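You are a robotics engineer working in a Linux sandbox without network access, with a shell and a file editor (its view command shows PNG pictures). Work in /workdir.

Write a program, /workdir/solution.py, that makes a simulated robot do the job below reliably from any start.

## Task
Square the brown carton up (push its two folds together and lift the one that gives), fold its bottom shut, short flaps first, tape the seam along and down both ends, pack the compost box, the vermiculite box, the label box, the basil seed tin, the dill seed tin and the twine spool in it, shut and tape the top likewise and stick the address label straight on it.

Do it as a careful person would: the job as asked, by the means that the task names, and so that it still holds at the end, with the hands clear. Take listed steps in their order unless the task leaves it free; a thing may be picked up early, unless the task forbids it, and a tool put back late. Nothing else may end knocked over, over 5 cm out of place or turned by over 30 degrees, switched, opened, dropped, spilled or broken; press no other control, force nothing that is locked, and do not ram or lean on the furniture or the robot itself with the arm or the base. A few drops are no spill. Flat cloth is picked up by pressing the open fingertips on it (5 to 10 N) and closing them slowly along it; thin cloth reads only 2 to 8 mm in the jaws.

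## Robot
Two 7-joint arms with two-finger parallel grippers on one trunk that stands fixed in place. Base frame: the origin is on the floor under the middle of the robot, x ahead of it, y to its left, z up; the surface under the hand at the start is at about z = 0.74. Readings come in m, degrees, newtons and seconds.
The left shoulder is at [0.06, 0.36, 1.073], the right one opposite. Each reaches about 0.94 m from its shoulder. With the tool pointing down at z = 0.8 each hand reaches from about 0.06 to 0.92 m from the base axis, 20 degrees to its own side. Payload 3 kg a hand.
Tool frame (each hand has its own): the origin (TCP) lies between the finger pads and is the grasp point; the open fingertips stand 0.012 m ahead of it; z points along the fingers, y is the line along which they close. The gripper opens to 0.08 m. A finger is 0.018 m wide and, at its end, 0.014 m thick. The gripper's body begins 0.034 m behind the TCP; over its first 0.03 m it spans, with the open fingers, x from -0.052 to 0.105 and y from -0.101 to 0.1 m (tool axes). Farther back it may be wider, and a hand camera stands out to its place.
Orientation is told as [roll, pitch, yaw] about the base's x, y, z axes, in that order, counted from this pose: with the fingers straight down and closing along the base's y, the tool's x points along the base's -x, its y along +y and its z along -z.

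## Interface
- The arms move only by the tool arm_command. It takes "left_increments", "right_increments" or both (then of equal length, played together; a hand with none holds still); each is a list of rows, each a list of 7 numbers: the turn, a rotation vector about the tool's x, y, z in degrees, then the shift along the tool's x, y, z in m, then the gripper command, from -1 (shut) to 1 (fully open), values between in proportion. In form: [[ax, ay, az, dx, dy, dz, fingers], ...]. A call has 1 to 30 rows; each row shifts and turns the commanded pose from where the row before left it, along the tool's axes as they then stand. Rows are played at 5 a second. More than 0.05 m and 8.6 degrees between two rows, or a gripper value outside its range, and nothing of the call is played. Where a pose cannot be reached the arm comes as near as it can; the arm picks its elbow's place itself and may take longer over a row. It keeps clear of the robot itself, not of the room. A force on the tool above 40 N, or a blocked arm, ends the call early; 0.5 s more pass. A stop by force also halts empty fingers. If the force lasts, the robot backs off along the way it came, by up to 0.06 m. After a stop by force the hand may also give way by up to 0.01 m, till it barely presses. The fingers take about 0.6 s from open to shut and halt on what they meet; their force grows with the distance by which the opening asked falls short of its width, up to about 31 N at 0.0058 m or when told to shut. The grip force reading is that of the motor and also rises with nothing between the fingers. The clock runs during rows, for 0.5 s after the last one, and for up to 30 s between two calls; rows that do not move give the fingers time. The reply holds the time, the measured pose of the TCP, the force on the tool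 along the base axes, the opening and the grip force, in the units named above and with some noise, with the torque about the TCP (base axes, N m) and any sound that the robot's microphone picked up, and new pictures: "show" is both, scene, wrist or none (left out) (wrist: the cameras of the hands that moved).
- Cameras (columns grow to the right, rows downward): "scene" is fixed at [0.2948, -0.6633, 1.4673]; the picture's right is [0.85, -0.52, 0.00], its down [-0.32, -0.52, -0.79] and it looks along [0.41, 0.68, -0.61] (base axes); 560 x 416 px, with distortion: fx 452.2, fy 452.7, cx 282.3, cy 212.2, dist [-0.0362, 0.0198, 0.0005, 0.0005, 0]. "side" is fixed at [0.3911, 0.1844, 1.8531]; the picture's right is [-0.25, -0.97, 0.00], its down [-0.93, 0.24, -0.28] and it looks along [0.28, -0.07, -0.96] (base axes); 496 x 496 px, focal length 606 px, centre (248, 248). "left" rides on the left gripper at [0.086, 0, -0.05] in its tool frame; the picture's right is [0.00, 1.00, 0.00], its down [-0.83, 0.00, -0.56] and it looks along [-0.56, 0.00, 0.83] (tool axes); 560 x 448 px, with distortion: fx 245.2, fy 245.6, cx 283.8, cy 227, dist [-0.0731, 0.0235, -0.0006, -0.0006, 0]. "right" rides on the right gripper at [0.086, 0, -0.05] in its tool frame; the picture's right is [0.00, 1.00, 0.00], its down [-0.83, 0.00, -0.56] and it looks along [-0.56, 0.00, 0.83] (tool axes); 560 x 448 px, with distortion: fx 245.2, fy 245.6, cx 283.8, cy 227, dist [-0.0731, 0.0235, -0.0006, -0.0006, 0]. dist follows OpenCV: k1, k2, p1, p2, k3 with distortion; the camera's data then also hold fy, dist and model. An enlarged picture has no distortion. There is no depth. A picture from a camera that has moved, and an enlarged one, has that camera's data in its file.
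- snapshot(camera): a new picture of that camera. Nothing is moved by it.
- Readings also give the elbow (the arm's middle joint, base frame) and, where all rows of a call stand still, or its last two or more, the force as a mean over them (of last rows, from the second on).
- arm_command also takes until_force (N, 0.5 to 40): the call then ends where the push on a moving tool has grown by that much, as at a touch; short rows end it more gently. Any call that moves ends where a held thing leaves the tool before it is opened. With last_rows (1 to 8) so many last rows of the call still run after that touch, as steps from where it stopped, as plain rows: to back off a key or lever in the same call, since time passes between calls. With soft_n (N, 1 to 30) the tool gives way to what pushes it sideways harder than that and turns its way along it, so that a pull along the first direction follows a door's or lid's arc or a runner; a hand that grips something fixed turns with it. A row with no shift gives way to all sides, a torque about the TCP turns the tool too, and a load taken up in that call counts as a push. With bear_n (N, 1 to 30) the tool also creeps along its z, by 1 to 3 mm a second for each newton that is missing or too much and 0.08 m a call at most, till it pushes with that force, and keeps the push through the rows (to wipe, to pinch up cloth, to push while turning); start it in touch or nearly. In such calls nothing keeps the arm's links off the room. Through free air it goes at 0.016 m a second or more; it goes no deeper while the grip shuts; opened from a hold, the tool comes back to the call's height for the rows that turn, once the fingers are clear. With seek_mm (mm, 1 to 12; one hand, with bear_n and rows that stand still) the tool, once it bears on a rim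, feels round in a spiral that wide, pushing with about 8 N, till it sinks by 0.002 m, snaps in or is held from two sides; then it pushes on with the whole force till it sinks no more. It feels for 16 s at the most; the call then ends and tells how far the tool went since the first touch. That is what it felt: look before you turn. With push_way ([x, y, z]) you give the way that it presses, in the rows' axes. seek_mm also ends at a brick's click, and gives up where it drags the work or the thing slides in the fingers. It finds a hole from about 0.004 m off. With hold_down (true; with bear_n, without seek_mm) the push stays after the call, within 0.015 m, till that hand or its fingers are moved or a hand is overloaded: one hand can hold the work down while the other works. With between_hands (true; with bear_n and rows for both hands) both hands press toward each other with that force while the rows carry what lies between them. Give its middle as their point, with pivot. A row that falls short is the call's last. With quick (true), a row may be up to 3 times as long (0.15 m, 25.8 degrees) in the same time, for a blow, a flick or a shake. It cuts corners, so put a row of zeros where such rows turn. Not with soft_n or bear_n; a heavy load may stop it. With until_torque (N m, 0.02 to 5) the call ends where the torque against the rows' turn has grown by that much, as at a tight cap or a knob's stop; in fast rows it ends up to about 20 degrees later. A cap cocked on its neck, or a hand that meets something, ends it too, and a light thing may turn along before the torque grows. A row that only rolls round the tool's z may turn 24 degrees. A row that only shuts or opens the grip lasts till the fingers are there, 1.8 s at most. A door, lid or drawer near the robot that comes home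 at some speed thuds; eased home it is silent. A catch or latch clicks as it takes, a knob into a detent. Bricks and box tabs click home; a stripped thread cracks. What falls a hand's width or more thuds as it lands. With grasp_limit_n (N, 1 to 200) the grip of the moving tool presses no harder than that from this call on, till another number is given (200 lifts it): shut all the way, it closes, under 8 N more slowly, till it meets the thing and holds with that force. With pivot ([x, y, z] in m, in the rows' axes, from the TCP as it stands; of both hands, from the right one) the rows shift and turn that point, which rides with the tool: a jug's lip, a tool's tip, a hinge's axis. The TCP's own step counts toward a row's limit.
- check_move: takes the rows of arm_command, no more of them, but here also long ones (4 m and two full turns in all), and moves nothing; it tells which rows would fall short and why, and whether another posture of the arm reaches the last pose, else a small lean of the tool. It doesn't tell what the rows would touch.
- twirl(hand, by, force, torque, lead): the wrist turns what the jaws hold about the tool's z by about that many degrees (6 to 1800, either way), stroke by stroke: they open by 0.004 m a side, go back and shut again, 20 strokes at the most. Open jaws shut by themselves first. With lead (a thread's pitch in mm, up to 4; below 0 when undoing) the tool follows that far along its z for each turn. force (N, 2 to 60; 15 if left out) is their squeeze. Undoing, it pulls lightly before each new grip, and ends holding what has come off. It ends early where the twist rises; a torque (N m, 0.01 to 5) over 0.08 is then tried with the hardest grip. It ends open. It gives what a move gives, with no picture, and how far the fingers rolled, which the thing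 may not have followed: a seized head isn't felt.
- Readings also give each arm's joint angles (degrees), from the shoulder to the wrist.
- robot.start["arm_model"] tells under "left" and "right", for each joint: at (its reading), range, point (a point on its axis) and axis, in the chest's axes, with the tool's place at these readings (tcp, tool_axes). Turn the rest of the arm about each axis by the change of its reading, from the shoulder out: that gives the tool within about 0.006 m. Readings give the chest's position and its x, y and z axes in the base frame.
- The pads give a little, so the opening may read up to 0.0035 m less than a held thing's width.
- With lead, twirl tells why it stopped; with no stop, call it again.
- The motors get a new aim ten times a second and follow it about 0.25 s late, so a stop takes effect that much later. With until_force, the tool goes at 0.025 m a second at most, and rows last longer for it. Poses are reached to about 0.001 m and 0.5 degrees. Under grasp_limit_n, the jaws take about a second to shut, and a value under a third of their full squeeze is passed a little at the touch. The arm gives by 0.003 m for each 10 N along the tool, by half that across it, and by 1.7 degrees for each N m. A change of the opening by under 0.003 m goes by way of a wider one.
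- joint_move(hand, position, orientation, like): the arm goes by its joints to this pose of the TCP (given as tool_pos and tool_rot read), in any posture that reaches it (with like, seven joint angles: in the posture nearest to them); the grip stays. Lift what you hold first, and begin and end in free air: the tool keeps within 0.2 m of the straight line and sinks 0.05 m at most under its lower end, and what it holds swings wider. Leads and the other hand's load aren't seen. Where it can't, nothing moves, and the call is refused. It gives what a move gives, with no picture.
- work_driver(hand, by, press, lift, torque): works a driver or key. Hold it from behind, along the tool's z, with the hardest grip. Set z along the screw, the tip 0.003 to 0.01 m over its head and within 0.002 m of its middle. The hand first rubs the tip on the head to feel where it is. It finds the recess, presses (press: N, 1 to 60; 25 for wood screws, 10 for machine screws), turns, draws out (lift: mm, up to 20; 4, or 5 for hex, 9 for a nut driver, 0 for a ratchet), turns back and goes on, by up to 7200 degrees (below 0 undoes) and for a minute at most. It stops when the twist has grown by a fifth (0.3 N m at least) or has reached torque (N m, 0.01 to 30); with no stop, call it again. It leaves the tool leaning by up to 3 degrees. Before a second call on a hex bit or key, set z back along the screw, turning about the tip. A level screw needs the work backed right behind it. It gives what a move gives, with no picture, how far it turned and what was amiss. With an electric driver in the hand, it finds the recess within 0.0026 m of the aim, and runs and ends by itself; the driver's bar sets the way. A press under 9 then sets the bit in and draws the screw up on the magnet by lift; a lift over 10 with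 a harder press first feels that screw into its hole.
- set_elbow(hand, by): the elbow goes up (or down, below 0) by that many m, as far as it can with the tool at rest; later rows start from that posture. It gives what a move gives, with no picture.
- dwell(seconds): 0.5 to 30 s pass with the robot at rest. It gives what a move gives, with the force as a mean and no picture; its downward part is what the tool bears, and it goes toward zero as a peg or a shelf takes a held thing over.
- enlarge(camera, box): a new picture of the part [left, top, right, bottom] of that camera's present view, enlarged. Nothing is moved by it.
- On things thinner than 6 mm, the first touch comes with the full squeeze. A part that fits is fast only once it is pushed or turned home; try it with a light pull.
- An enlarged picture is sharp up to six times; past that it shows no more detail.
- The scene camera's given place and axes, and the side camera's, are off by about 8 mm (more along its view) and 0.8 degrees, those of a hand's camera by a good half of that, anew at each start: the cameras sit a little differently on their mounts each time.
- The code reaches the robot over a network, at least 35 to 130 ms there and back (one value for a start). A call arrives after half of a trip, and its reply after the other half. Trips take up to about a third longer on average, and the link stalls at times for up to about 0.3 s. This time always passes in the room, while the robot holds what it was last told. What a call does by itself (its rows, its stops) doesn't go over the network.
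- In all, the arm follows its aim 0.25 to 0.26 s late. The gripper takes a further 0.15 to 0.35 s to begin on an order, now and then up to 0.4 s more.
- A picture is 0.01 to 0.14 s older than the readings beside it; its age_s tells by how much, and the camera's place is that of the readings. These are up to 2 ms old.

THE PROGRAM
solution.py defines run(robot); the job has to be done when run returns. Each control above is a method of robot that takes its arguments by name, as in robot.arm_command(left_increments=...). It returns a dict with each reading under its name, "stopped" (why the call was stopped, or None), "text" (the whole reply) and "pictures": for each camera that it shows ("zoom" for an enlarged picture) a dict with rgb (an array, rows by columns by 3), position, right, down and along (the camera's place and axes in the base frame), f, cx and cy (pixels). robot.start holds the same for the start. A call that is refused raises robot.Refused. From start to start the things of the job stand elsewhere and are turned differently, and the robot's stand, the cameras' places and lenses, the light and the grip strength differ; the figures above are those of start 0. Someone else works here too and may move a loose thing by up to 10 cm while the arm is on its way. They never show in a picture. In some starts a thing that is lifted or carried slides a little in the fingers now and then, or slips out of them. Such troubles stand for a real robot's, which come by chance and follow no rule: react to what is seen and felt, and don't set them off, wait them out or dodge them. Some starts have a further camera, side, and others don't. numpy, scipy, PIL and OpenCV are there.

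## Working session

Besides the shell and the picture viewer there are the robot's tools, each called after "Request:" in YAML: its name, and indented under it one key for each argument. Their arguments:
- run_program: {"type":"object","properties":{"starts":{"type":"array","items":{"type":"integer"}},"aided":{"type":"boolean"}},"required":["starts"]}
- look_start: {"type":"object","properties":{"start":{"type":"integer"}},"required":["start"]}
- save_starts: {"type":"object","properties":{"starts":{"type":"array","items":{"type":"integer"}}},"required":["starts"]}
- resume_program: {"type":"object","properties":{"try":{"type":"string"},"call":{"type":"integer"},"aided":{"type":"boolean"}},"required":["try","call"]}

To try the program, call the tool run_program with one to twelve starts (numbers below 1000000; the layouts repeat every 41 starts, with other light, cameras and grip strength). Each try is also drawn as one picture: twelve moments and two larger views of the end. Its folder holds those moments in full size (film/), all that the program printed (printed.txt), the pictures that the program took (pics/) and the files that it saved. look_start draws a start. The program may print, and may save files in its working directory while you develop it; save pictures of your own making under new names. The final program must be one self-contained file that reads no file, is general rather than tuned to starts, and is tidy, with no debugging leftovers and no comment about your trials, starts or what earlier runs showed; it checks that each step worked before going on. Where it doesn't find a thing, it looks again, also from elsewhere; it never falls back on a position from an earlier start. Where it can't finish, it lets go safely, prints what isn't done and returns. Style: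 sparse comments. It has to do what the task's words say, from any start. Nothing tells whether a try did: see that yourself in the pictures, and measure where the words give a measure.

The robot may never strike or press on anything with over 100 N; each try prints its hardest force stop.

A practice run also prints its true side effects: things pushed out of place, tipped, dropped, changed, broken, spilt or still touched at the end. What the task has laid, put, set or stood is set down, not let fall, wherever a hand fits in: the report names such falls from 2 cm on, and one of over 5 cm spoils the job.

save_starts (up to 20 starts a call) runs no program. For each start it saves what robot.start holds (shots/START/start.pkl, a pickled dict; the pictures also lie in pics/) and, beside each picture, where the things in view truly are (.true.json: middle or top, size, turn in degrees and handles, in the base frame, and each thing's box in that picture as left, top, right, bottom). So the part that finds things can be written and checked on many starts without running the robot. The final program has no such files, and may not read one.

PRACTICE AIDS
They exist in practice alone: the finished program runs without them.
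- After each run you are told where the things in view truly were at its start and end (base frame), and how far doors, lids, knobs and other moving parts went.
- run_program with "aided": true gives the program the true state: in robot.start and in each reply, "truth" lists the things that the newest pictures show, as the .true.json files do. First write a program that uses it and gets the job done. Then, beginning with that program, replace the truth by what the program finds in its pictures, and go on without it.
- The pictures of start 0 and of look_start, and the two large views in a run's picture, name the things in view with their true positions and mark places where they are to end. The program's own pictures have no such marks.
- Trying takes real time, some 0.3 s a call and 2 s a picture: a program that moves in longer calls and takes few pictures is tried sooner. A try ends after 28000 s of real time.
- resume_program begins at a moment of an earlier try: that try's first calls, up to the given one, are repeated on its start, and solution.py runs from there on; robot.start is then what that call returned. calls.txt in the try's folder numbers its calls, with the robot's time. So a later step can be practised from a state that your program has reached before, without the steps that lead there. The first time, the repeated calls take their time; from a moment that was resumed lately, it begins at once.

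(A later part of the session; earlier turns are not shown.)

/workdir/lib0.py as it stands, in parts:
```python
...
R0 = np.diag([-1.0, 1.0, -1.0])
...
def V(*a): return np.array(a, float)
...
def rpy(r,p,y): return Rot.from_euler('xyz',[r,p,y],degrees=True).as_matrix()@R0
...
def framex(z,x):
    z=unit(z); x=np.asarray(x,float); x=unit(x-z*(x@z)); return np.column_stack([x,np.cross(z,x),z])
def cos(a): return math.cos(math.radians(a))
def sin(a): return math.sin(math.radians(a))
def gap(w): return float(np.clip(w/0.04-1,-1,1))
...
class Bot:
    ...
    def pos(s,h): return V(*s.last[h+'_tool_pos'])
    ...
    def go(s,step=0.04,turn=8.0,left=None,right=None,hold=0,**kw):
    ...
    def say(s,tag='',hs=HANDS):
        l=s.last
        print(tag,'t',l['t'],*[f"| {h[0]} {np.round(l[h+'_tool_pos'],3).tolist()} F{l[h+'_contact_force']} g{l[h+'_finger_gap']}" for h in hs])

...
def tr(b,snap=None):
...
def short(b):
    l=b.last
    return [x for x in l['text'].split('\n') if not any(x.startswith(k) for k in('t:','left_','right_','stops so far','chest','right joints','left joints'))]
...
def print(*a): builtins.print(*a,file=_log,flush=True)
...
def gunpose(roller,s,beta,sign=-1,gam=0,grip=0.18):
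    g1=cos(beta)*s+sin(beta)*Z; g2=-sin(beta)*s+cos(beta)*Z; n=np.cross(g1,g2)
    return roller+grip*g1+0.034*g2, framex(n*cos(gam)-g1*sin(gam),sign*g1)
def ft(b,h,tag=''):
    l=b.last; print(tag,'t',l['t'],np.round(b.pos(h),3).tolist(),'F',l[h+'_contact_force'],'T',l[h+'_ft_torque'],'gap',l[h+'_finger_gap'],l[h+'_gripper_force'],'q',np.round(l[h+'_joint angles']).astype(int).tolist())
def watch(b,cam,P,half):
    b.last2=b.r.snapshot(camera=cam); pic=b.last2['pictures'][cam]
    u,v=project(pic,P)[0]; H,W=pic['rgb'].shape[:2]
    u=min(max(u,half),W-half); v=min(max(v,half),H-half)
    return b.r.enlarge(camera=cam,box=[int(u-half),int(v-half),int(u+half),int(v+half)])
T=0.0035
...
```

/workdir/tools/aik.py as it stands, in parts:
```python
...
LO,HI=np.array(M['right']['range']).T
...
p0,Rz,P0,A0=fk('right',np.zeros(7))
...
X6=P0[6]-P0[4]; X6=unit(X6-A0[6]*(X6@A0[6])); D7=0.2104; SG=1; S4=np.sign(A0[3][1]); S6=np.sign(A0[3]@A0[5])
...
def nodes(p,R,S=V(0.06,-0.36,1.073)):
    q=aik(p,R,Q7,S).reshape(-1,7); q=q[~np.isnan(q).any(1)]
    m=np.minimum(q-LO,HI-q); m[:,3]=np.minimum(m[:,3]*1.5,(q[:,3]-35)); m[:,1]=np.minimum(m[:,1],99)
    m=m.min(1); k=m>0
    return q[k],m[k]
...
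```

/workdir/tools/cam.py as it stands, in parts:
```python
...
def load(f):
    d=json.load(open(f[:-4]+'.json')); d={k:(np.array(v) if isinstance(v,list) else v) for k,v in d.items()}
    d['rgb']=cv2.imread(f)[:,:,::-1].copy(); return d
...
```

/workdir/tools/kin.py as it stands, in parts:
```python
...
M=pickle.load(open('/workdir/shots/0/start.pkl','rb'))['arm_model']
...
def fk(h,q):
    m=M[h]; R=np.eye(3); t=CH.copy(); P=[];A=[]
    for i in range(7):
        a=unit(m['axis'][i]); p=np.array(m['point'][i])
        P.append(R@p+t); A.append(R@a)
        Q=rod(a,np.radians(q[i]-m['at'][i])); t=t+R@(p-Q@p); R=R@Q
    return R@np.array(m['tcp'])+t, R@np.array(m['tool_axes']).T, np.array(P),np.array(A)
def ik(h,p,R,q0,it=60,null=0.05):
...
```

```bash
cd /workdir; cat > tmp/x.py <<'E'
import sys; sys.path.insert(0,'/workdir/tools')
from aik import *
np.set_printoptions(linewidth=200,suppress=True)
gam=25
O=V(.461,0,.866); s=V(cos(125),sin(125),0); top=O+0.0545*Z; E1=top-0.1085*s
G=lambda p,t: gunpose(p,s,90-t,-1,gam)
g1=V(0.087,0.996,0); P=V(0.576,-0.332,0.772)-0.053*g1
R=framex(-Z*cos(gam)-g1*sin(gam),-g1)
def show(q):
    p,R,J,_=fk('right',q); g=-(R[:,0]*cos(gam)+R[:,2]*sin(gam)); 
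    print(np.round(q),'tcp',np.round(p,2),'z',np.round(R[:,2],2),'nose',np.round(p-.19*g,2),'el',np.round(J[3],2))
qa,_=ik('right',P+.3*Z,R,[43,20,-40,132,-19,38,-66])
for t in (-15,0,20):
  qb,e=ik('right',*G(E1-0.1*s+0.03*Z,t),[-70,70,85,136,-130,25,75],null=0); print(t,e)
  for k in np.linspace(0,1,7): show(qa+(qb-qa)*k)
print()
for nm,(p,Q) in (('pick',(P,R)),('up',(P+.3*Z,R)),('pre',G(E1-0.1*s+0.03*Z,-15))):
    q,m=nodes(p,Q); print(nm)
    for a,c in list(zip(q,m))[::3]: print(np.round(a),round(c),np.round(fk('right',a)[2][3],2))
E
python3 tmp/x.py
```

```text
-15 4.2970961848748987e-16
[ 46.  -5. -40. 123. -30.  68. -66.] tcp [ 0.57 -0.38  1.07] z [-0.04 -0.42 -0.91] nose [ 0.55 -0.57  1.07] el [ 0.12 -0.37  1.39]
[ 24.   5. -18. 125. -41.  57. -47.] tcp [ 0.61 -0.39  1.01] z [ 0.07 -0.57 -0.82] nose [ 0.57 -0.57  1.04] el [ 0.17 -0.34  1.38]
[  3.  15.   3. 126. -52.  46. -27.] tcp [ 0.62 -0.37  0.91] z [ 0.15 -0.54 -0.83] nose [ 0.57 -0.56  0.93] el [ 0.22 -0.35  1.36]
[-19.  25.  24. 127. -62.  34.  -8.] tcp [ 0.61 -0.32  0.83] z [ 0.2  -0.33 -0.92] nose [ 0.55 -0.5   0.8 ] el [ 0.26 -0.39  1.33]
[-40.  35.  45. 129. -73.  23.  11.] tcp [ 0.61 -0.25  0.83] z [ 0.29  0.02 -0.96] nose [ 0.54 -0.39  0.72] el [ 0.27 -0.46  1.3 ]
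[-62.  44.  67. 130. -84.  11.  30.] tcp [ 0.63 -0.21  0.93] z [ 0.47  0.39 -0.79] nose [ 0.56 -0.26  0.76] el [ 0.24 -0.54  1.28]
[-83.  54.  88. 132. -95.  -0.  49.] tcp [ 0.63 -0.24  1.12] z [ 0.68  0.61 -0.41] nose [ 0.6  -0.2   0.93] el [ 0.17 -0.61  1.25]
0 3.8895252352744575e-16
[ 46.  -5. -40. 123. -30.  68. -66.] tcp [ 0.57 -0.38  1.07] z [-0.04 -0.42 -0.91] nose [ 0.55 -0.57  1.07] el [ 0.12 -0.37  1.39]
[ 24.   6. -17. 125. -44.  59. -45.] tcp [ 0.6  -0.39  1.  ] z [ 0.06 -0.62 -0.78] nose [ 0.57 -0.57  1.04] el [ 0.17 -0.34  1.38]
[  2.  16.   6. 127. -58.  50. -24.] tcp [ 0.61 -0.36  0.9 ] z [ 0.15 -0.62 -0.77] nose [ 0.57 -0.55  0.94] el [ 0.23 -0.34  1.35]
[-19.  26.  29. 129. -73.  41.  -3.] tcp [ 0.59 -0.31  0.82] z [ 0.23 -0.43 -0.87] nose [ 0.55 -0.49  0.81] el [ 0.27 -0.39  1.32]
[-41.  37.  52. 131. -87.  32.  18.] tcp [ 0.58 -0.22  0.82] z [ 0.33 -0.08 -0.94] nose [ 0.53 -0.38  0.73] el [ 0.28 -0.46  1.3 ]
[ -63.   47.   75.  133. -101.   23.   39.] tcp [ 0.6  -0.17  0.94] z [ 0.52  0.3  -0.8 ] nose [ 0.56 -0.26  0.77] el [ 0.24 -0.54  1.27]
[ -84.   57.   98.  134. -116.   14.   59.] tcp [ 0.6  -0.2   1.13] z [ 0.74  0.52 -0.42] nose [ 0.6  -0.2   0.94] el [ 0.17 -0.61  1.25]
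20 8.892045029969882e-16
[ 46.  -5. -40. 123. -30.  68. -66.] tcp [ 0.57 -0.38  1.07] z [-0.04 -0.42 -0.91] nose [ 0.55 -0.57  1.07] el [ 0.12 -0.37  1.39]
[ 24.   5. -15. 126. -46.  62. -44.] tcp [ 0.59 -0.38  1.  ] z [ 0.05 -0.65 -0.76] nose [ 0.56 -0.56  1.05] el [ 0.17 -0.34  1.38]
[  3.  15.   9. 129. -63.  55. -23.] tcp [ 0.59 -0.35  0.91] z [ 0.17 -0.68 -0.71] nose [ 0.56 -0.53  0.96] el [ 0.22 -0.34  1.36]
[-19.  25.  34. 132. -79.  49.  -1.] tcp [ 0.57 -0.29  0.83] z [ 0.29 -0.52 -0.8 ] nose [ 0.55 -0.48  0.84] el [ 0.26 -0.38  1.33]
[-41.  34.  58. 135. -95.  42.  20.] tcp [ 0.56 -0.2   0.83] z [ 0.42 -0.19 -0.88] nose [ 0.54 -0.38  0.77] el [ 0.27 -0.45  1.31]
[ -62.   44.   83.  138. -112.   36.   42.] tcp [ 0.57 -0.14  0.95] z [ 0.62  0.17 -0.76] nose [ 0.56 -0.27  0.8 ] el [ 0.24 -0.52  1.29]
[ -84.   54.  107.  141. -128.   29.   63.] tcp [ 0.56 -0.15  1.13] z [ 0.83  0.4  -0.4 ] nose [ 0.6  -0.2   0.95] el [ 0.16 -0.59  1.28]

pick
[ -70.   94.   81.  125. -111.  107.  -31.] 5 [ 0.24 -0.63  1.04]
[  80.   82.  -70.  125.   71.   55. -118.] 17 [ 0.19 -0.06  1.09]
[  71.   63.  -61.  127.   52.   39. -109.] 36 [ 0.22 -0.1   1.18]
[  65.   54.  -55.  128.   37.   32. -100.] 45 [ 0.24 -0.13  1.22]
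[ 59.  47. -50. 130.  24.  28. -91.] 52 [ 0.25 -0.16  1.25]
[ 52.  42. -45. 130.  11.  26. -82.] 57 [ 0.26 -0.19  1.27]
[ 46.  38. -40. 131.  -2.  26. -73.] 59 [ 0.27 -0.22  1.28]
[ 37.  34. -33. 130. -14.  27. -64.] 60 [ 0.27 -0.25  1.3 ]
[ 26.  31. -23. 129. -27.  29. -55.] 62 [ 0.28 -0.29  1.3 ]
[  9.  29.  -8. 128. -41.  33. -46.] 66 [ 0.28 -0.34  1.31]
[-16.  31.  17. 126. -56.  42. -37.] 68 [ 0.29 -0.4   1.3 ]
[-51.  47.  54. 124. -79.  64. -28.] 52 [ 0.28 -0.52  1.25]
up
[-57.  97. 122. 117. -98. 144. -37.] 2 [ 0.29 -0.59  1.08]
[  82.   83. -108.  120.   54.   87. -127.] 16 [ 0.18 -0.06  1.14]
[  88.   66. -103.  122.   41.   75. -118.] 33 [ 0.15 -0.08  1.22]
[  92.   52. -101.  123.   28.   68. -109.] 47 [ 0.13 -0.12  1.28]
[  95.   40. -101.  124.   16.   64. -100.] 59 [ 0.12 -0.16  1.32]
[  99.   29. -101.  124.    4.   62.  -91.] 63 [ 0.12 -0.21  1.36]
[ 105.   19. -104.  124.   -8.   63.  -82.] 59 [ 0.12 -0.26  1.38]
[ 122.    8. -119.  124.  -20.   65.  -73.] 42 [ 0.12 -0.32  1.39]
[-117.    6.  124.  123.  -32.   70.  -64.] 40 [ 0.13 -0.38  1.39]
[-90.  21. 102. 121. -45.  79. -55.] 62 [ 0.14 -0.45  1.38]
[-81.  40. 102. 119. -59.  92. -46.] 59 [ 0.17 -0.54  1.33]
[-68.  75. 111. 117. -81. 122. -37.] 24 [ 0.24 -0.61  1.18]
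pre
[ -78.   45.   97.  116.  161.  -12. -193.] 3 [ 0.19 -0.55  1.3 ]
[ -78.   45.   99.  117.  153.  -12. -184.] 11 [ 0.19 -0.55  1.3 ]
[ -78.   46.  101.  118.  145.  -12. -175.] 19 [ 0.18 -0.55  1.3 ]
[ -78.   46.  102.  120.  136.  -12. -166.] 21 [ 0.18 -0.55  1.31]
[ -79.   46.  104.  121.  128.  -12. -157.] 21 [ 0.18 -0.56  1.31]
[ -79.   47.  105.  123.  120.  -12. -148.] 21 [ 0.18 -0.56  1.31]
[ -80.   47.  107.  126.  111.  -12. -139.] 21 [ 0.18 -0.56  1.31]
[ -81.   47.  108.  128.  103.  -12. -130.] 21 [ 0.17 -0.56  1.31]
[ -81.   46.  108.  130.   94.  -11. -121.] 22 [ 0.17 -0.56  1.31]
[ -92.   30.  111.  133.   95.    4. -112.] 37 [ 0.13 -0.5   1.36]
[ 137.   15. -131.  136.  107.   40. -100.] 27 [ 0.08 -0.3   1.39]
[ 108.   39. -110.  138.  116.   63.  -91.] 48 [ 0.08 -0.17  1.34]
[  99.   61. -108.  140.  125.   80.  -82.] 38 [ 0.1  -0.09  1.25]
[  93.   79. -108.  142.  135.   93.  -73.] 20 [ 0.12 -0.05  1.16]
[  89.   93. -108.  143.  145.  102.  -64.] 6 [ 0.15 -0.04  1.08]
[ -83.   88.   97.  135. -103.   29.   38.] 11 [ 0.18 -0.66  1.09]
[-84.  57.  89. 132. -95.   2.  47.] 35 [ 0.17 -0.61  1.25]
[-82.  42.  84. 130. -95. -11.  56.] 22 [ 0.17 -0.56  1.3 ]
[ -81.   41.   83.  128. -104.  -12.   65.] 21 [ 0.17 -0.56  1.3 ]
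[ -80.   41.   83.  125. -112.  -12.   74.] 21 [ 0.18 -0.56  1.3 ]
[ -80.   41.   83.  123. -120.  -12.   83.] 21 [ 0.18 -0.56  1.3 ]
[ -79.   42.   84.  121. -129.  -12.   92.] 21 [ 0.18 -0.56  1.3 ]
[ -79.   42.   85.  119. -137.  -12.  101.] 18 [ 0.18 -0.56  1.3 ]
[ -78.   42.   86.  118. -146.  -12.  110.] 9 [ 0.18 -0.56  1.3 ]
[ -75.   61.  109.  130.   85.  -25. -121.] 8 [ 0.2  -0.6   1.25]
[ -81.   48.  109.  133.   85.  -13. -112.] 20 [ 0.17 -0.56  1.3 ]
[ -82.   48.  109.  135.   76.  -12. -103.] 21 [ 0.17 -0.56  1.3 ]
[-83.  48. 109. 137.  67. -12. -94.] 21 [ 0.16 -0.56  1.31]
[-84.  47. 108. 139.  58. -12. -85.] 21 [ 0.16 -0.57  1.31]
[-85.  47. 107. 141.  48. -12. -76.] 21 [ 0.16 -0.57  1.31]
[-85.  47. 106. 143.  38. -12. -67.] 21 [ 0.16 -0.57  1.31]
[-86.  46. 105. 144.  28. -12. -58.] 21 [ 0.15 -0.57  1.31]
[-87.  46. 103. 145.  18. -12. -49.] 21 [ 0.15 -0.57  1.31]
[-87.  45. 101. 145.   8. -12. -40.] 21 [ 0.15 -0.57  1.31]
[-87.  45.  99. 146.  -2. -12. -31.] 21 [ 0.15 -0.57  1.31]
[-87.  44.  97. 145. -12. -12. -22.] 21 [ 0.15 -0.57  1.31]
[-87.  43.  95. 145. -23. -12. -13.] 21 [ 0.15 -0.57  1.31]
[-87.  43.  93. 144. -33. -12.  -4.] 21 [ 0.15 -0.57  1.31]
[-86.  42.  91. 142. -43. -12.   5.] 21 [ 0.16 -0.57  1.31]
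[-86.  42.  89. 140. -52. -12.  14.] 21 [ 0.16 -0.56  1.31]
[-85.  41.  87. 138. -62. -12.  23.] 21 [ 0.16 -0.56  1.31]
[-84.  41.  85. 136. -71. -12.  32.] 21 [ 0.16 -0.56  1.31]
[-83.  41.  84. 134. -80. -12.  41.] 21 [ 0.17 -0.56  1.31]
[-82.  39.  83. 132. -88. -14.  50.] 19 [ 0.17 -0.55  1.31]
```

```bash
cd /workdir
cat >> lib0.py <<'E'

SHOULDER={'left':V(0.06,0.36,1.073),'right':V(0.06,-0.36,1.073)}
LO=V(-164,-99,-164,6,-164,-33,-209); HI=V(164,99,164,174,164,179,119)
def U(v): return v/np.linalg.norm(v,axis=-1,keepdims=True)
def sang(a,b,ax): return np.degrees(np.arctan2((np.cross(a,b)*ax).sum(-1),(a*b).sum(-1)))
def euler(R): return Rot.from_matrix(R@R0.T).as_euler('xyz',degrees=True).tolist()
E
cat > tmp/x.py <<'E'
import sys; sys.path.insert(0,'/workdir/tools')
from aik import *
import aik as A
print(Rz.T@A0[5], np.sign(A0[6]@Rz[:,2]), Rz.T@X6, S4,S6)
for h in ('left','right'):
    p,R,P,Ax=fk(h,np.zeros(7)); print(h,np.round(P,4),np.round(Ax,3),np.round(R,3),p,M[h]['range'])
for s in (0,1,2,5,19):
    m=pickle.load(open(f'shots/{s}/start.pkl','rb')); print(s,m['chest position'],m['chest axes'],np.round(m['arm_model']['left']['point'][1],4),np.round(m['arm_model']['right']['point'][1],4), m['left_tool_pos'],m['right_tool_pos'])
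E
python3 tmp/x.py
```

```text
[-1.92354942e-05  1.00000000e+00 -5.85022269e-06] 1.0 [-9.99999662e-01 -8.22289622e-04 -7.58873167e-16] 1.0 1.0
left [[ 0.06    0.36    1.073 ]
 [ 0.06    0.36    1.073 ]
 [ 0.06    0.36    1.389 ]
 [ 0.1425  0.36    1.389 ]
 [ 0.0599  0.3601  1.773 ]
 [ 0.0599  0.3601  1.773 ]
 [-0.0281  0.36    1.88  ]] [[ 0.  0. -1.]
 [-0.  1.  0.]
 [-0. -0. -1.]
 [-0.  1. -0.]
 [ 0. -0. -1.]
 [-0.  1. -0.]
 [-0. -0. -1.]] [[ 1.  0.  0.]
 [-0.  1.  0.]
 [-0. -0.  1.]] [-0.02805517  0.36002928  1.97998538] [[-164.0, 164.0], [-99.0, 99.0], [-164.0, 164.0], [6.0, 174.0], [-164.0, 164.0], [-33.0, 179.0], [-209.0, 119.0]]
right [[ 0.06   -0.36    1.073 ]
 [ 0.06   -0.36    1.073 ]
 [ 0.0599 -0.36    1.389 ]
 [ 0.1425 -0.36    1.389 ]
 [ 0.0599 -0.3599  1.7729]
 [ 0.0599 -0.3599  1.7729]
 [-0.0281 -0.36    1.8799]] [[ 0.  0.  1.]
 [ 0.  1.  0.]
 [-0.  0.  1.]
 [ 0.  1.  0.]
 [-0. -0.  1.]
 [-0.  1. -0.]
 [-0.  0.  1.]] [[ 1.  0. -0.]
 [-0.  1.  0.]
 [ 0. -0.  1.]] [-0.02809858 -0.36001144  1.97989043] [[-164.0, 164.0], [-99.0, 99.0], [-164.0, 164.0], [6.0, 174.0], [-164.0, 164.0], [-33.0, 179.0], [-209.0, 119.0]]
0 [-0.0001, -0.0001, 1.073] [[1.0, 0.0, 0.0], [0.0, 1.0, 0.0], [0.0, 0.0, 1.0]] [0.06 0.36 0.  ] [ 0.06 -0.36  0.  ] [0.474, 0.3208, 0.9934] [0.6166, -0.166, 1.0683]
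1 [-0.0001, -0.0001, 1.073] [[1.0, 0.0004, 0.0], [-0.0004, 1.0, 0.0], [0.0, 0.0, 1.0]] [0.06 0.36 0.  ] [ 0.06 -0.36  0.  ] [0.4877, 0.2228, 1.079] [0.634, -0.2376, 1.0088]
2 [-0.0, 0.0001, 1.0729] [[1.0, 0.0, 0.0], [0.0, 1.0, 0.0], [0.0, 0.0, 1.0]] [0.06 0.36 0.  ] [ 0.06 -0.36  0.  ] [0.4143, 0.3497, 0.9845] [0.4825, -0.0518, 1.0349]
5 [-0.0001, -0.0, 1.0729] [[1.0, 0.0, 0.0], [0.0, 1.0, 0.0], [0.0, 0.0, 1.0]] [0.06 0.36 0.  ] [ 0.06 -0.36  0.  ] [0.4528, 0.4527, 0.9876] [0.6075, -0.0206, 1.0167]
19 [0.0, -0.0001, 1.073] [[1.0, 0.0004, 0.0], [-0.0004, 1.0, 0.0], [0.0, 0.0, 1.0]] [0.06 0.36 0.  ] [ 0.06 -0.36  0.  ] [0.602, 0.2611, 1.0546] [0.4935, -0.2448, 1.017]
```

```bash
cd /workdir; cat >> lib0.py <<'E'
def postures(h,p,R):
    m=1 if h=='right' else -1
    q7=np.arange(-205,118,3.0); c,s=np.cos(np.radians(m*q7))[:,None],np.sin(np.radians(m*q7))[:,None]
    x,y,z=R.T; a6=s*x+c*y; x6=s*y-c*x
    r=p-0.2104*z-0.088*x6-SHOULDER[h]; d=np.linalg.norm(r,axis=-1); e=r/d[:,None]
    La,Lb=math.hypot(.316,.0825),math.hypot(.384,.0825); out=[]
    with np.errstate(invalid='ignore'):
        al=np.arccos((Lb**2+d*d-La**2)/(2*Lb*d))+math.atan(.0825/.384)
        be=(np.arccos((La**2+d*d-Lb**2)/(2*La*d))+math.atan(.0825/.316))[:,None]
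        ez,ex=e@z,(e*x6).sum(-1)
        for br in (1,-1):
            th=(np.arctan2(ex,ez)+br*np.arccos(np.cos(al)/np.hypot(ez,ex)))[:,None]
            z5=np.cos(th)*z+np.sin(th)*x6
            up=-U(z5-e*(z5*e).sum(-1,keepdims=True))
            z3=np.cos(be)*e+np.sin(be)*up; a4=np.cross(up,e)
            q2=np.degrees(np.arccos(z3[:,2])); q1=np.degrees(np.arctan2(z3[:,1],z3[:,0]))
            q3=sang(U(np.cross(Z,z3)),a4,z3); q6=sang(z5,z+0*z5,a6)
            rest=[sang(z3,z5,a4),m*sang(a4,a6,z5),np.where(q6<-90,q6+360,q6),q7]
            out+=[np.stack([m*q1,q2,m*q3,*rest],-1),np.stack([m*(q1%360-180),-q2,m*(q3%360-180),*rest],-1)]
    q=np.vstack(out); q=q[~np.isnan(q).any(1)]
    mg=np.minimum(q-LO,HI-q); mg[:,3]=np.minimum(mg[:,3]*1.5,q[:,3]-35); mg=mg.min(1)
    return q[mg>0],mg[mg>0]
def dense(P,step=0.03,turn=6):
    out=[P[0][:2]]
    for (p,R,*_),(q,Q,*_) in zip(P,P[1:]):
        rv=Rot.from_matrix(Q@R.T).as_rotvec()
        n=max(1,math.ceil(max(np.linalg.norm(q-p)/step,np.degrees(np.linalg.norm(rv))/turn)))
        out+=[(p+(q-p)*s,Rot.from_rotvec(rv*s).as_matrix()@R) for s in np.linspace(0,1,n+1)[1:]]
    return out
def route(h,P,q0=None,w=None):
    hist=[]; prev=None if q0 is None else (np.array([q0],float),np.zeros(1))
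    for k,(p,R) in enumerate(P):
        q,m=postures(h,p,R)
        if not len(q): return None,-1
        cost=(20/(m+2))**2*(1 if w is None else w[k]); back=None
        if prev is not None:
            d=np.abs(q[:,None]-prev[0][None]).max(-1)
            c=prev[1][None]+(d/15)**2+(d/25)**6; back=c.argmin(1); cost=cost+c.min(1)
        prev=(q,cost); hist.append((q,m,back))
    i=cost.argmin(); tr=[]; ms=[]
    for q,m,back in hist[::-1]:
        tr.append(q[i]); ms.append(m[i]); i=0 if back is None else back[i]
    return np.array(tr[::-1]),np.array(ms[::-1])
def steer(b,h,way,then=()):
    P=[b.cmd[h]]*5+dense([b.cmd[h]]+way); n=len(P)
    F=dense([way[-1]]+list(then)) if then else []
    Q,m=route(h,P+F,b.last[h+'_joint angles'],[0.3]*n+[3]*len(F))
    at=V(*b.last[h+'_joint angles'])
    for k in range(n):
        if k==n-1 or np.abs(Q[k+1]-at).max()>40:
            b.last=b.r.joint_move(hand=h,position=P[k][0].tolist(),orientation=euler(P[k][1]),like=Q[k].tolist()); at=Q[k]
            print('   jm',np.round(Q[k]).astype(int).tolist(),np.round(b.last[h+'_joint angles']).astype(int).tolist(),b.last['t'])
    b.cmd[h]=way[-1][:2]
E
cat > tmp/x.py <<'E'
import sys,time; sys.path.insert(0,'/workdir/tools')
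from kin import *
np.set_printoptions(linewidth=200,suppress=True)
gam=25
O=V(.461,0,.866); s=V(cos(125),sin(125),0); top=O+0.0545*Z; E1=top-0.1085*s; E2=top+.1085*s; t2=60
G=lambda p,t: gunpose(p,s,90-t,-1,gam)
g1=V(0.087,0.996,0); P=V(0.576,-0.332,0.772)-0.053*g1
R=framex(-Z*cos(gam)-g1*sin(gam),-g1)
then=[G(E1-.03*s-.05*Z,-15),G(E1-.012*s+.012*Z,-15),G(E1+.07*s+.012*Z,-10),G(E1+.14*s+.012*Z,15),G(E2+.012*Z,40),G(E2+.012*s,t2),G(E2+.012*s-.05*Z,t2),G(E2+.03*s-.07*Z,30)]
way=[G(E1-0.1*s+0.03*Z,-15)]
A=[(P+.3*Z,R)]*5+dense([(P+.3*Z,R)]+way); F=dense(way+then)
t=time.time();Q,m=route('right',A+F,[46,-5,-40,123,-30,68,-66],[0.3]*len(A)+[3]*len(F)); print(time.time()-t)
for k,(q,mm) in enumerate(zip(Q,m)):
    if k%2==0: print(k,k<len(A),np.round(q),round(mm),np.round(fk('right',q)[0]-(A+F)[k][0],3))
q,m=postures('left',V(.5,.2,.9),rpy(10,20,30)); p,R,_,_=fk('left',q[5]); print(p,euler(R))
E
python3 tmp/x.py
```

```text
0.17678451538085938
0 True [ 23.  -4. -17. 123. -28.  68. -67.] 77 [0.    0.001 0.003]
2 True [ 23.  -4. -17. 123. -28.  68. -67.] 77 [0.    0.001 0.003]
4 True [ 23.  -4. -17. 123. -28.  68. -67.] 77 [0.    0.001 0.003]
6 True [ 13.  -4.  -8. 123. -22.  66. -67.] 77 [0.    0.001 0.003]
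8 True [  3.  -5.   0. 123. -12.  62. -67.] 76 [-0.     0.001  0.003]
10 True [  2.  -7.   1. 125.  -1.  57. -67.] 74 [-0.     0.     0.003]
12 True [  7.  -8.  -5. 127.   9.  52. -67.] 70 [-0.    -0.     0.003]
14 True [-22. -10.  23. 129.  27.  48. -73.] 67 [-0.001 -0.001  0.003]
16 True [-37. -12.  37. 131.  46.  46. -79.] 64 [-0.001 -0.001  0.003]
18 True [-46. -15.  47. 133.  64.  45. -85.] 62 [-0.001 -0.002  0.003]
20 True [-60. -22.  60. 134.  86.  50. -91.] 60 [-0.002 -0.002  0.002]
22 True [-73. -38.  69. 137. 109.  63. -91.] 55 [-0.002 -0.002  0.002]
24 False [-68. -31.  68. 137. 113.  56. -94.] 51 [-0.002 -0.002  0.001]
26 False [ -63.  -30.   71.  141.  120.   52. -100.] 44 [-0.002 -0.002  0.001]
28 False [ -63.  -29.   76.  144.  128.   49. -106.] 36 [-0.002 -0.002  0.001]
30 False [ -52.  -30.   66.  143.  123.   46. -100.] 41 [-0.002 -0.002  0.001]
32 False [-42. -32.  61. 144. 122.  41. -97.] 42 [-0.002 -0.002  0.001]
34 False [-38. -38.  64. 145. 127.  38. -94.] 37 [-0.002 -0.002  0.001]
36 False [-35. -47.  69. 145. 130.  32. -91.] 34 [-0.002 -0.002  0.001]
38 False [-32. -57.  76. 142. 128.  25. -85.] 36 [-0.003 -0.002  0.001]
40 False [-29. -61.  82. 138. 122.  15. -79.] 38 [-0.003 -0.001  0.001]
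42 False [-29. -62.  88. 135. 111.   7. -70.] 37 [-0.003 -0.001  0.001]
44 False [-28. -62.  94. 135.  81.  -1. -43.] 32 [-0.003 -0.001  0.001]
46 False [-26. -70.  92. 137.  45.   3. -10.] 29 [-0.003 -0.001  0.001]
48 False [-25. -72.  91. 136.  10.   5.  17.] 27 [-0.003 -0.001  0.001]
50 False [-27. -71.  92. 130. -21.  12.  38.] 28 [-0.003 -0.001  0.001]
52 False [-30. -66.  98. 127. -43.  15.  59.] 33 [-0.003 -0.001  0.001]
54 False [-30. -60.  94. 131. -53.  10.  74.] 39 [-0.003 -0.001  0.001]
56 False [-31. -60.  89. 134. -58.  -0.  86.] 33 [-0.003 -0.001  0.001]
[0.50135681 0.20002937 0.90322094] [10.003987077821712, 19.998898918600446, 30.008541892512298]
```

```bash
cd /workdir; sed -i 's/r=p-0.2104\*z/r=p-0.207*z/' lib0.py; cat > exp.py <<'E'
def run(robot):
    b=Bot(robot); h='right'; gam=25
    b.go(left=[(b.cmd['left'][0]+0.15*Z,None),(V(.45,.45,1.1),rpy(0,0,0))])
    for O,az in ((V(0.461,-0.001,0.866),125),(V(0.40,-0.001,0.866),145)):
      s=V(cos(az),sin(az),0); O=O+0.12*Z
      G=lambda p,t: gunpose(p,s,90-t,-1,gam)
      top=O+0.0545*Z; E1=top-0.1085*s; E2=top+0.1085*s; t2=60
      then=[G(E1-.03*s-.05*Z,-15),G(E1-.012*s+.012*Z,-15),G(E1+.07*s+.012*Z,-10),G(E1+.14*s+.012*Z,15),G(E2+.012*Z,40),G(E2+.012*s,t2),G(E2+.012*s-.05*Z,t2),G(E2+.03*s-.07*Z,30)]
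      for fam in (0,1):
        home=(V(.57,-.38,1.15),framex(-Z*cos(gam)-Y*sin(gam),-Y))
        steer(b,h,[home])
        global LO,HI
        lo,hi=LO.copy(),HI.copy()
        if fam: HI[4]=0
        try: steer(b,h,[G(E1-0.1*s+0.03*Z,-15)],then)
        except Exception as e: print(e); continue
        finally: LO,HI=lo,hi
        for w in then:
            b.go(right=[w],step=0.01,turn=4,hold=2); print(fam,np.round(b.last['right_joint angles']).astype(int).tolist(),np.round(b.pos(h)-w[0],4),b.last['right_elbow'])
E
cat lib0.py exp.py > solution.py
```

```text
(no output)
```

Request:
resume_program:
  try: "runs/022_start0"
  call: 112
  aided: true

```text
start 0: the program ran to its end; ended at 411 s after 65 calls; force stops 0; side effects: none; picture: runs/028_start0/film.png
truly, at the start (base frame, m): brown carton middle [0.634, 0.004, 0.742], turned -86.0 degrees; compost box middle [0.635, 0.193, 0.76], turned 109.0 degrees; brown carton inside top [0.589, 0.001, 0.818], turned -86.0 degrees; vermiculite box middle [0.852, 0.389, 0.758], turned -154.0 degrees; label box middle [0.634, 0.453, 0.75], turned -50.0 degrees; basil seed tin middle [0.6, 0.285, 0.752], turned -125.0 degrees; dill seed tin middle [0.766, 0.424, 0.752], turned 13.0 degrees; twine spool middle [0.725, 0.318, 0.76], turned -132.0 degrees; address label middle [0.89, -0.315, 0.815], turned -108.0 degrees; brown carton back wall middle [0.644, -0.146, 0.751], turned to 178.0 degrees (shut 90.0, open 0.0); brown carton back bottom flap middle [0.555, -0.151, 0.751], turned to 0.0 degrees (shut 90.0, open 0.0); brown carton right wall middle [0.646, -0.176, 0.744], turned to 2.0 degrees (shut 90.0, open 0.0); brown carton right bottom flap middle [0.561, -0.181, 0.744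], turned to -0.0 degrees (shut 90.0, open 0.0); brown carton back top flap middle [0.732, -0.14, 0.751], turned to 0.0 degrees (shut 90.0, open 0.0); brown carton right top flap middle [0.73, -0.17, 0.744], turned to -0.0 degrees (shut 90.0, open 0.0); brown carton front bottom flap middle [0.545, -0.002, 0.742], turned to 0.0 degrees (shut 90.0, open 0.0)
truly, at the end (base frame, m): brown carton middle [0.397, -0.045, 0.866], turned -55.0 degrees; compost box middle [0.632, 0.201, 0.76], turned 101.0 degrees; brown carton inside top [0.46, -0.001, 0.911], turned -55.0 degrees; vermiculite box middle [0.852, 0.389, 0.758], turned -154.0 degrees; label box middle [0.634, 0.453, 0.75], turned -50.0 degrees; basil seed tin middle [0.6, 0.285, 0.752], turned -125.0 degrees; dill seed tin middle [0.766, 0.424, 0.752], turned 13.0 degrees; twine spool middle [0.725, 0.318, 0.76], turned -132.0 degrees; address label middle [0.89, -0.315, 0.815], turned -108.0 degrees; brown carton left bottom flap middle [0.421, 0.055, 0.915], turned to 87.7 degrees (shut 90.0, open 0.0); brown carton front bottom flap middle [0.422, -0.028, 0.941], turned to 51.0 degrees (shut 90.0, open 0.0); brown carton left wall middle [0.399, 0.086, 0.866], turned to 89.6 degrees (shut 90.0, open 0.0); brown carton back bottom flap middle [0.499, 0.026, 0.941], turned to 50.6 degrees (shut 90.0, open 0.0); brown carton right bottom flap middle [0.5, -0.057, 0.915], turned to 87.3 degrees (shut 90.0, open 0.0); brown carton left top flap middle [0.399, 0.086, 0.782], turned to -0.0 degrees (shut 90.0, open 0.0); brown carton back wall middle [0.524, 0.042, 0.866], turned to 90.4 degrees (shut 90.0, open 0.0)
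truly, parts that move: brown carton back wall turns from 90 (shut) to 0 (open) degrees: 178 at the start, 90.2 to 178 on the way, 90.4 at the end; brown carton back bottom flap turns from 90 (shut) to 0 (open) degrees: 0 at the start, 0 to 89.6 on the way, 50.6 at the end; brown carton right wall turns from 90 (shut) to 0 (open) degrees: 2 at the start, 2 to 89.6 on the way, 89.6 at the end; brown carton right bottom flap turns from 90 (shut) to 0 (open) degrees: -0 at the start, -0 to 89.8 on the way, 87.3 at the end; brown carton back top flap turns from 90 (shut) to 0 (open) degrees: 0 at the start, 0 to 0 on the way, 0 at the end; brown carton right top flap turns from 90 (shut) to 0 (open) degrees: -0 at the start, -0 to -0 on the way, 0 at the end; brown carton front bottom flap turns from 90 (shut) to 0 (open) degrees: 0 at the start, 0 to 90.1 on the way, 51 at the end; brown carton left bottom flap turns from 90 (shut) to 0 (open) degrees: 89.8 at the start, 87.7 to 89.8 on the way, 87.7 at the end
```

```bash
cd /workdir; d=$(ls -d runs/*|tail -1); cat $d/log.txt
```

```text
   jm [48, -63, -30, 172, -37, 36, 14] [50, -64, -32, 172, -40, 37, 16] 261.9
   jm [78, -67, -51, 147, -53, 75, -1] [75, -64, -50, 148, -50, 72, -4] 263.6
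   jm [88, -47, -61, 123, -52, 93, -37] [85, -44, -60, 124, -49, 90, -39] 265.2
   jm [95, -38, -70, 114, -56, 97, -55] [93, -34, -70, 114, -53, 95, -56] 266.5
   jm [85, -48, -65, 121, -33, 58, -25] [84, -47, -65, 121, -32, 57, -26] 268.3
   jm [89, -59, -71, 132, -55, 20, 14] [88, -56, -71, 132, -52, 18, 12] 270.0
   jm [90, -57, -73, 132, -61, 13, 23] [89, -55, -73, 132, -57, 12, 21] 271.1
0 [87, -29, -79, 142, -58, -16, 33] [ 0.0001  0.0006 -0.0002] [0.1331, -0.5041, 1.3567]
0 [83, -38, -67, 140, -60, -2, 36] [-0.0003  0.0008  0.0004] [0.1142, -0.5416, 1.3413]
0 [56, -23, -35, 143, -60, -11, 51] [-0.0006  0.0009  0.0001] [0.0668, -0.4387, 1.3896]
0 [6, -28, 31, 140, -62, -2, 60] [ 0.0001  0.0001 -0.0002] [-0.0304, -0.3271, 1.3848]
0 [-1, -26, 61, 128, -67, 27, 60] [-0.      0.0004  0.0005] [-0.0402, -0.2851, 1.3749]
0 [-20, -28, 88, 122, -72, 40, 55] [-0.0003  0.0007  0.0004] [-0.0497, -0.2321, 1.3536]
0 [-26, -32, 94, 123, -73, 37, 62] [-0.      0.0003  0.0008] [-0.0626, -0.21, 1.3358]
0 [-10, -25, 70, 131, -77, 20, 81] [-0.0006  0.0004  0.0004] [-0.0351, -0.2657, 1.3724]
   jm [-16, -40, 69, 139, -41, 4, 50] [-16, -40, 69, 139, -40, 5, 49] 297.3
   jm [5, -29, 44, 146, -32, 11, 20] [6, -29, 44, 146, -32, 11, 20] 298.9
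   jm [24, -29, 16, 148, -14, 28, -19] [24, -29, 16, 148, -14, 28, -19] 300.6
   jm [14, -24, 7, 136, -10, 55, -55] [15, -24, 6, 136, -10, 55, -55] 302.3
   jm [4, -8, 2, 118, -25, 75, -76] [7, -8, 0, 118, -26, 75, -76] 303.6
   jm [38, -10, -31, 116, -21, 75, -70] [35, -10, -28, 116, -21, 75, -70] 305.4
   jm [78, -30, -63, 116, -24, 69, -46] [76, -28, -62, 116, -22, 69, -48] 307.4
   jm [89, -61, -66, 126, -46, 47, -7] [88, -58, -66, 126, -42, 46, -9] 309.1
   jm [91, -60, -73, 131, -66, 16, 26] [91, -60, -73, 131, -65, 16, 26] 310.8
1 [87, -26, -81, 139, -71, -19, 47] [-0.0005  0.0007 -0.0004] [0.134, -0.4895, 1.3623]
1 [86, -42, -70, 138, -71, 2, 45] [-0.0001  0.0012  0.0005] [0.1266, -0.5588, 1.3268]
1 [63, -23, -43, 136, -88, -9, 78] [0.0005 0.0006 0.0004] [0.0794, -0.4477, 1.3867]
1 [66, -24, -19, 136, -90, 21, 74] [-0.0003  0.0001  0.    ] [0.0606, -0.428, 1.394]
1 [71, -10, -1, 126, -87, 48, 66] [-0.0005  0.0006 -0.0003] [0.073, -0.3392, 1.3993]
1 [75, 2, 5, 121, -92, 64, 58] [-0.      0.0007 -0.0004] [0.0772, -0.268, 1.3857]
1 [74, 6, 6, 122, -95, 65, 64] [-0.0002  0.0008  0.0001] [0.0848, -0.2512, 1.3761]
1 [68, -7, 0, 130, -94, 42, 84] [0.0003 0.0002 0.    ] [0.0794, -0.3181, 1.3986]
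   jm [117, -10, -46, 130, -98, 49, 83] [111, -9, -40, 130, -97, 48, 83] 337.3
   jm [139, -41, -64, 137, -104, 68, 65] [138, -40, -63, 136, -103, 67, 65] 339.0
   jm [107, -46, -51, 142, -76, 58, 26] [104, -43, -49, 142, -74, 55, 25] 340.8
   jm [96, -51, -52, 136, -59, 74, -10] [93, -48, -51, 137, -56, 70, -12] 342.6
   jm [90, -39, -62, 120, -51, 90, -46] [90, -38, -62, 120, -51, 90, -46] 344.3
   jm [95, -38, -70, 114, -56, 97, -55] [92, -34, -70, 114, -53, 94, -57] 345.4
   jm [89, -37, -69, 115, -14, 60, -43] [88, -35, -69, 115, -12, 60, -44] 347.3
   jm [99, -54, -73, 126, -17, 26, -25] [99, -53, -73, 126, -15, 26, -26] 348.9
   jm [102, -57, -74, 127, -23, 19, -19] [102, -56, -74, 127, -20, 19, -20] 349.9
0 [101, -53, -78, 142, -22, 3, -19] [-0.0007 -0.     -0.0001] [0.1804, -0.5835, 1.2769]
0 [96, -51, -68, 140, -20, 8, -15] [-0.0009  0.0004  0.0003] [0.1621, -0.576, 1.2961]
0 [88, -42, -54, 149, -20, -2, -6] [ 0.      0.0009 -0.0006] [0.1183, -0.5401, 1.338]
0 [41, -33, 6, 156, -22, -10, 7] [-0.0013  0.0004 -0.0001] [-0.0235, -0.4216, 1.3846]
0 [12, -50, 53, 153, -19, -4, 17] [ 0.0003  0.0002 -0.0006] [-0.1579, -0.3396, 1.3119]
0 [5, -65, 70, 150, -21, 0, 19] [ 0.0002  0.0011 -0.0007] [-0.2196, -0.3048, 1.2306]
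0 [2, -69, 77, 152, -19, -4, 25] [-0.0004  0.001   0.0006] [-0.2315, -0.2893, 1.2002]
0 [6, -49, 62, 158, -16, -14, 26] [-0.      0.0005 -0.0001] [-0.1578, -0.3091, 1.3078]
   jm [28, -41, 37, 163, 5, -1, -13] [28, -40, 36, 163, 0, -1, -10] 376.3
   jm [38, -42, 1, 156, -6, 36, -40] [38, -42, 1, 156, -6, 36, -40] 378.1
   jm [34, -13, -24, 121, -27, 75, -70] [35, -13, -24, 121, -28, 75, -70] 379.9
   jm [35, -9, -26, 117, -29, 77, -73] [33, -9, -25, 117, -29, 77, -73] 380.9
   jm [70, -16, -57, 116, -38, 82, -67] [66, -14, -54, 117, -36, 80, -68] 382.7
   jm [98, -54, -70, 116, -31, 61, -28] [97, -52, -70, 116, -28, 60, -30] 384.6
   jm [104, -63, -75, 125, -36, 22, -10] [104, -62, -75, 126, -33, 21, -12] 386.4
1 [102, -56, -80, 141, -36, 4, -8] [-0.0001 -0.0002  0.0001] [0.1942, -0.5901, 1.2626]
1 [98, -55, -71, 139, -33, 10, -4] [-0.0007  0.0009 -0.0002] [0.1732, -0.5902, 1.2796]
1 [90, -44, -58, 148, -34, 0, 5] [-0.0008  0.0005 -0.0003] [0.1274, -0.5485, 1.3316]
1 [40, -32, 3, 154, -38, -9, 20] [-0.0001  0.      0.0003] [-0.018, -0.4237, 1.3836]
1 [14, -48, 48, 150, -41, -2, 34] [-0.0003  0.0001  0.0006] [-0.1477, -0.3462, 1.3214]
1 [6, -61, 66, 148, -43, 2, 36] [-0.0007  0.0004 -0.0001] [-0.2065, -0.3136, 1.2541]
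1 [2, -67, 73, 150, -41, -2, 42] [-0.0001  0.      0.0007] [-0.2244, -0.2904, 1.2187]
1 [4, -51, 59, 156, -37, -15, 45] [-0.0006  0.0004  0.0001] [-0.1643, -0.3032, 1.3048]
```

```bash
cd /workdir
python3 - <<'E'
s=open('lib0.py').read()
s=s.replace("def route(h,P,q0=None,w=None):","def route(h,P,q0=None,w=None,wrist=None):")
s=s.replace("cost=(20/(m+2))**2*(1 if w is None else w[k]); back=None","cost=(20/(m+2))**2*(1 if w is None else w[k]); back=None\n        if wrist is not None and w[k]>1: cost=cost+((q[:,4]-wrist)/25)**2")
s=s.replace("def steer(b,h,way,then=()):","def steer(b,h,way,then=(),wrist=None):").replace("[0.3]*n+[3]*len(F))","[0.3]*n+[3]*len(F),wrist)")
open('lib0.py','w').write(s)
E
cat > exp.py <<'E'
def run(robot):
    b=Bot(robot); h='right'; gam=25
    O=V(0.461,-0.001,0.866); u=V(cos(-55),sin(-55),0); s=-u; n=np.cross(s,Z)
    g1=V(0.087,0.996,0); P=V(0.576,-0.332,0.772)-0.053*g1
    R=framex(-Z*cos(gam)-g1*sin(gam),-g1)
    b.go(right=[(V(0.42,-0.33,1.08),None),(P+0.2*Z,R,gap(.06)),(P+0.05*Z,R)]); b.say()
    b.go(right=[(P,R)],step=0.02); ft(b,h,'at')
    b.go(right=[(P,R,-1)],hold=4); ft(b,h,'grip')
    b.go(right=[(P+0.1*Z,R)],step=0.02); ft(b,h,'up')
    G=lambda p,t: gunpose(p,s,90-t,-1,gam)
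    top=O+0.0545*Z; E1=top-0.1085*s; E2=top+0.1085*s; t2=60
    b.go(right=[(P+0.3*Z,R)])
    then=[G(E1-.03*s-.05*Z,-15),G(E1-.012*s+.012*Z,-15),G(E1+.07*s+.012*Z,-10),G(E1+.14*s+.012*Z,15),G(E2+.012*Z,40),G(E2+.012*s,t2),G(E2+.012*s-.05*Z,t2),G(E2+.03*s-.07*Z,30)]
    steer(b,h,[G(E1-0.1*s+0.03*Z,-15)],then,-85)
    b.go(right=[G(E1-0.03*s-0.05*Z,-15)],step=0.02,hold=2); ft(b,h,'near')
    t=watch(b,'scene',E1,90)['truth']; print([x for x in t if 'tape' in x['name']])
    b.go(right=[G(E1+0.01*s-0.05*Z,-15)],until_force=1.5,step=0.002); ft(b,h,'touch')
    p,R=b.cmd[h]; d=(p-G(E1-0.012*s-0.05*Z,-15)[0])@s; print('d',d)
    b.go(right=[G(E1+(d-0.012+0.006)*s-0.05*Z,-15)],step=0.003,hold=3); ft(b,h,'press')
    b.go(right=[G(E1+(d-0.012+0.006)*s-0.006*Z,-15)],step=0.005,hold=2); ft(b,h,'wall')
    for ds,dz in ((-0.009,0.002),(-0.009,0.009),(-0.005,0.015),(0.002,0.015),(0.005,0.0105)):
        b.go(right=[G(E1+(ds+d)*s+dz*Z,-15)],step=0.004)
    ft(b,h,'edge')
    for dd in (0.005,0.03,0.065):
        try:
            w=b.cmd[h][1].T@-Z
            b.go(right=[(b.cmd[h][0]+s*((G(E1+(dd+d)*s,-15)[0]-b.cmd[h][0])@s),None)],step=0.004,hold=3,bear_n=6,push_way=w.tolist()); ft(b,h,f'bear{dd}'); print(short(b))
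        except robot.Refused as e: print(e); return
    tr(b,'side'); watch(b,'scene',top,90)
E
cat lib0.py exp.py > solution.py
```

```text
(no output)
```

Request:
resume_program:
  try: "runs/022_start0"
  call: 112
  aided: true

```text
start 0: the program ran to its end; ended at 298 s after 25 calls; force stops 0; side effects: kit carton back bottom is still touched; kit carton front bottom is still touched; kit gun is still touched; picture: runs/029_start0/film.png
truly, at the start (base frame, m): brown carton middle [0.634, 0.004, 0.742], turned -86.0 degrees; compost box middle [0.635, 0.193, 0.76], turned 109.0 degrees; brown carton inside top [0.589, 0.001, 0.818], turned -86.0 degrees; vermiculite box middle [0.852, 0.389, 0.758], turned -154.0 degrees; label box middle [0.634, 0.453, 0.75], turned -50.0 degrees; basil seed tin middle [0.6, 0.285, 0.752], turned -125.0 degrees; dill seed tin middle [0.766, 0.424, 0.752], turned 13.0 degrees; twine spool middle [0.725, 0.318, 0.76], turned -132.0 degrees; address label middle [0.89, -0.315, 0.815], turned -108.0 degrees; brown carton back wall middle [0.644, -0.146, 0.751], turned to 178.0 degrees (shut 90.0, open 0.0); brown carton back bottom flap middle [0.555, -0.151, 0.751], turned to 0.0 degrees (shut 90.0, open 0.0); brown carton right wall middle [0.646, -0.176, 0.744], turned to 2.0 degrees (shut 90.0, open 0.0); brown carton right bottom flap middle [0.561, -0.181, 0.744], turned to -0.0 degrees (shut 90.0, open 0.0); brown carton back top flap middle [0.732, -0.14, 0.751], turned to 0.0 degrees (shut 90.0, open 0.0); brown carton right top flap middle [0.73, -0.17, 0.744], turned to -0.0 degrees (shut 90.0, open 0.0); brown carton front bottom flap middle [0.545, -0.002, 0.742], turned to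 0.0 degrees (shut 90.0, open 0.0)
truly, at the end (base frame, m): brown carton middle [0.398, -0.045, 0.866], turned -55.0 degrees; compost box middle [0.632, 0.201, 0.76], turned 101.0 degrees; brown carton inside top [0.461, -0.001, 0.911], turned -55.0 degrees; vermiculite box middle [0.852, 0.389, 0.758], turned -154.0 degrees; label box middle [0.634, 0.453, 0.75], turned -50.0 degrees; basil seed tin middle [0.6, 0.285, 0.752], turned -125.0 degrees; dill seed tin middle [0.766, 0.424, 0.752], turned 13.0 degrees; twine spool middle [0.725, 0.318, 0.76], turned -132.0 degrees; address label middle [0.89, -0.315, 0.815], turned -108.0 degrees; brown carton left bottom flap middle [0.422, 0.055, 0.913], turned to 89.7 degrees (shut 90.0, open 0.0); red tape gun middle [0.537, -0.103, 1.053], turned 123.0 degrees; brown carton left wall middle [0.4, 0.087, 0.866], turned to 89.8 degrees (shut 90.0, open 0.0); brown carton back bottom flap middle [0.493, 0.021, 0.918], turned to 89.3 degrees (shut 90.0, open 0.0); brown carton front bottom flap middle [0.43, -0.023, 0.918], turned to 89.3 degrees (shut 90.0, open 0.0); brown carton back wall middle [0.525, 0.043, 0.866], turned to 90.2 degrees (shut 90.0, open 0.0); brown carton left top flap middle [0.4, 0.087, 0.782], turned to -0.0 degrees (shut 90.0, open 0.0)
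truly, parts that move: brown carton back wall turns from 90 (shut) to 0 (open) degrees: 178 at the start, 90.2 to 178 on the way, 90.2 at the end; brown carton back bottom flap turns from 90 (shut) to 0 (open) degrees: 0 at the start, 0 to 90.3 on the way, 89.3 at the end; brown carton right wall turns from 90 (shut) to 0 (open) degrees: 2 at the start, 2 to 2 on the way, 2 at the end; brown carton right bottom flap turns from 90 (shut) to 0 (open) degrees: -0 at the start, -0 to 89.8 on the way, 89.8 at the end; brown carton back top flap turns from 90 (shut) to 0 (open) degrees: 0 at the start, 0 to 0 on the way, 0 at the end; brown carton right top flap turns from 90 (shut) to 0 (open) degrees: -0 at the start, -0 to -0 on the way, -0 at the end; brown carton front bottom flap turns from 90 (shut) to 0 (open) degrees: 0 at the start, 0 to 90.3 on the way, 89.3 at the end; brown carton left bottom flap turns from 90 (shut) to 0 (open) degrees: 89.8 at the start, 89.5 to 90 on the way, 89.7 at the end
```

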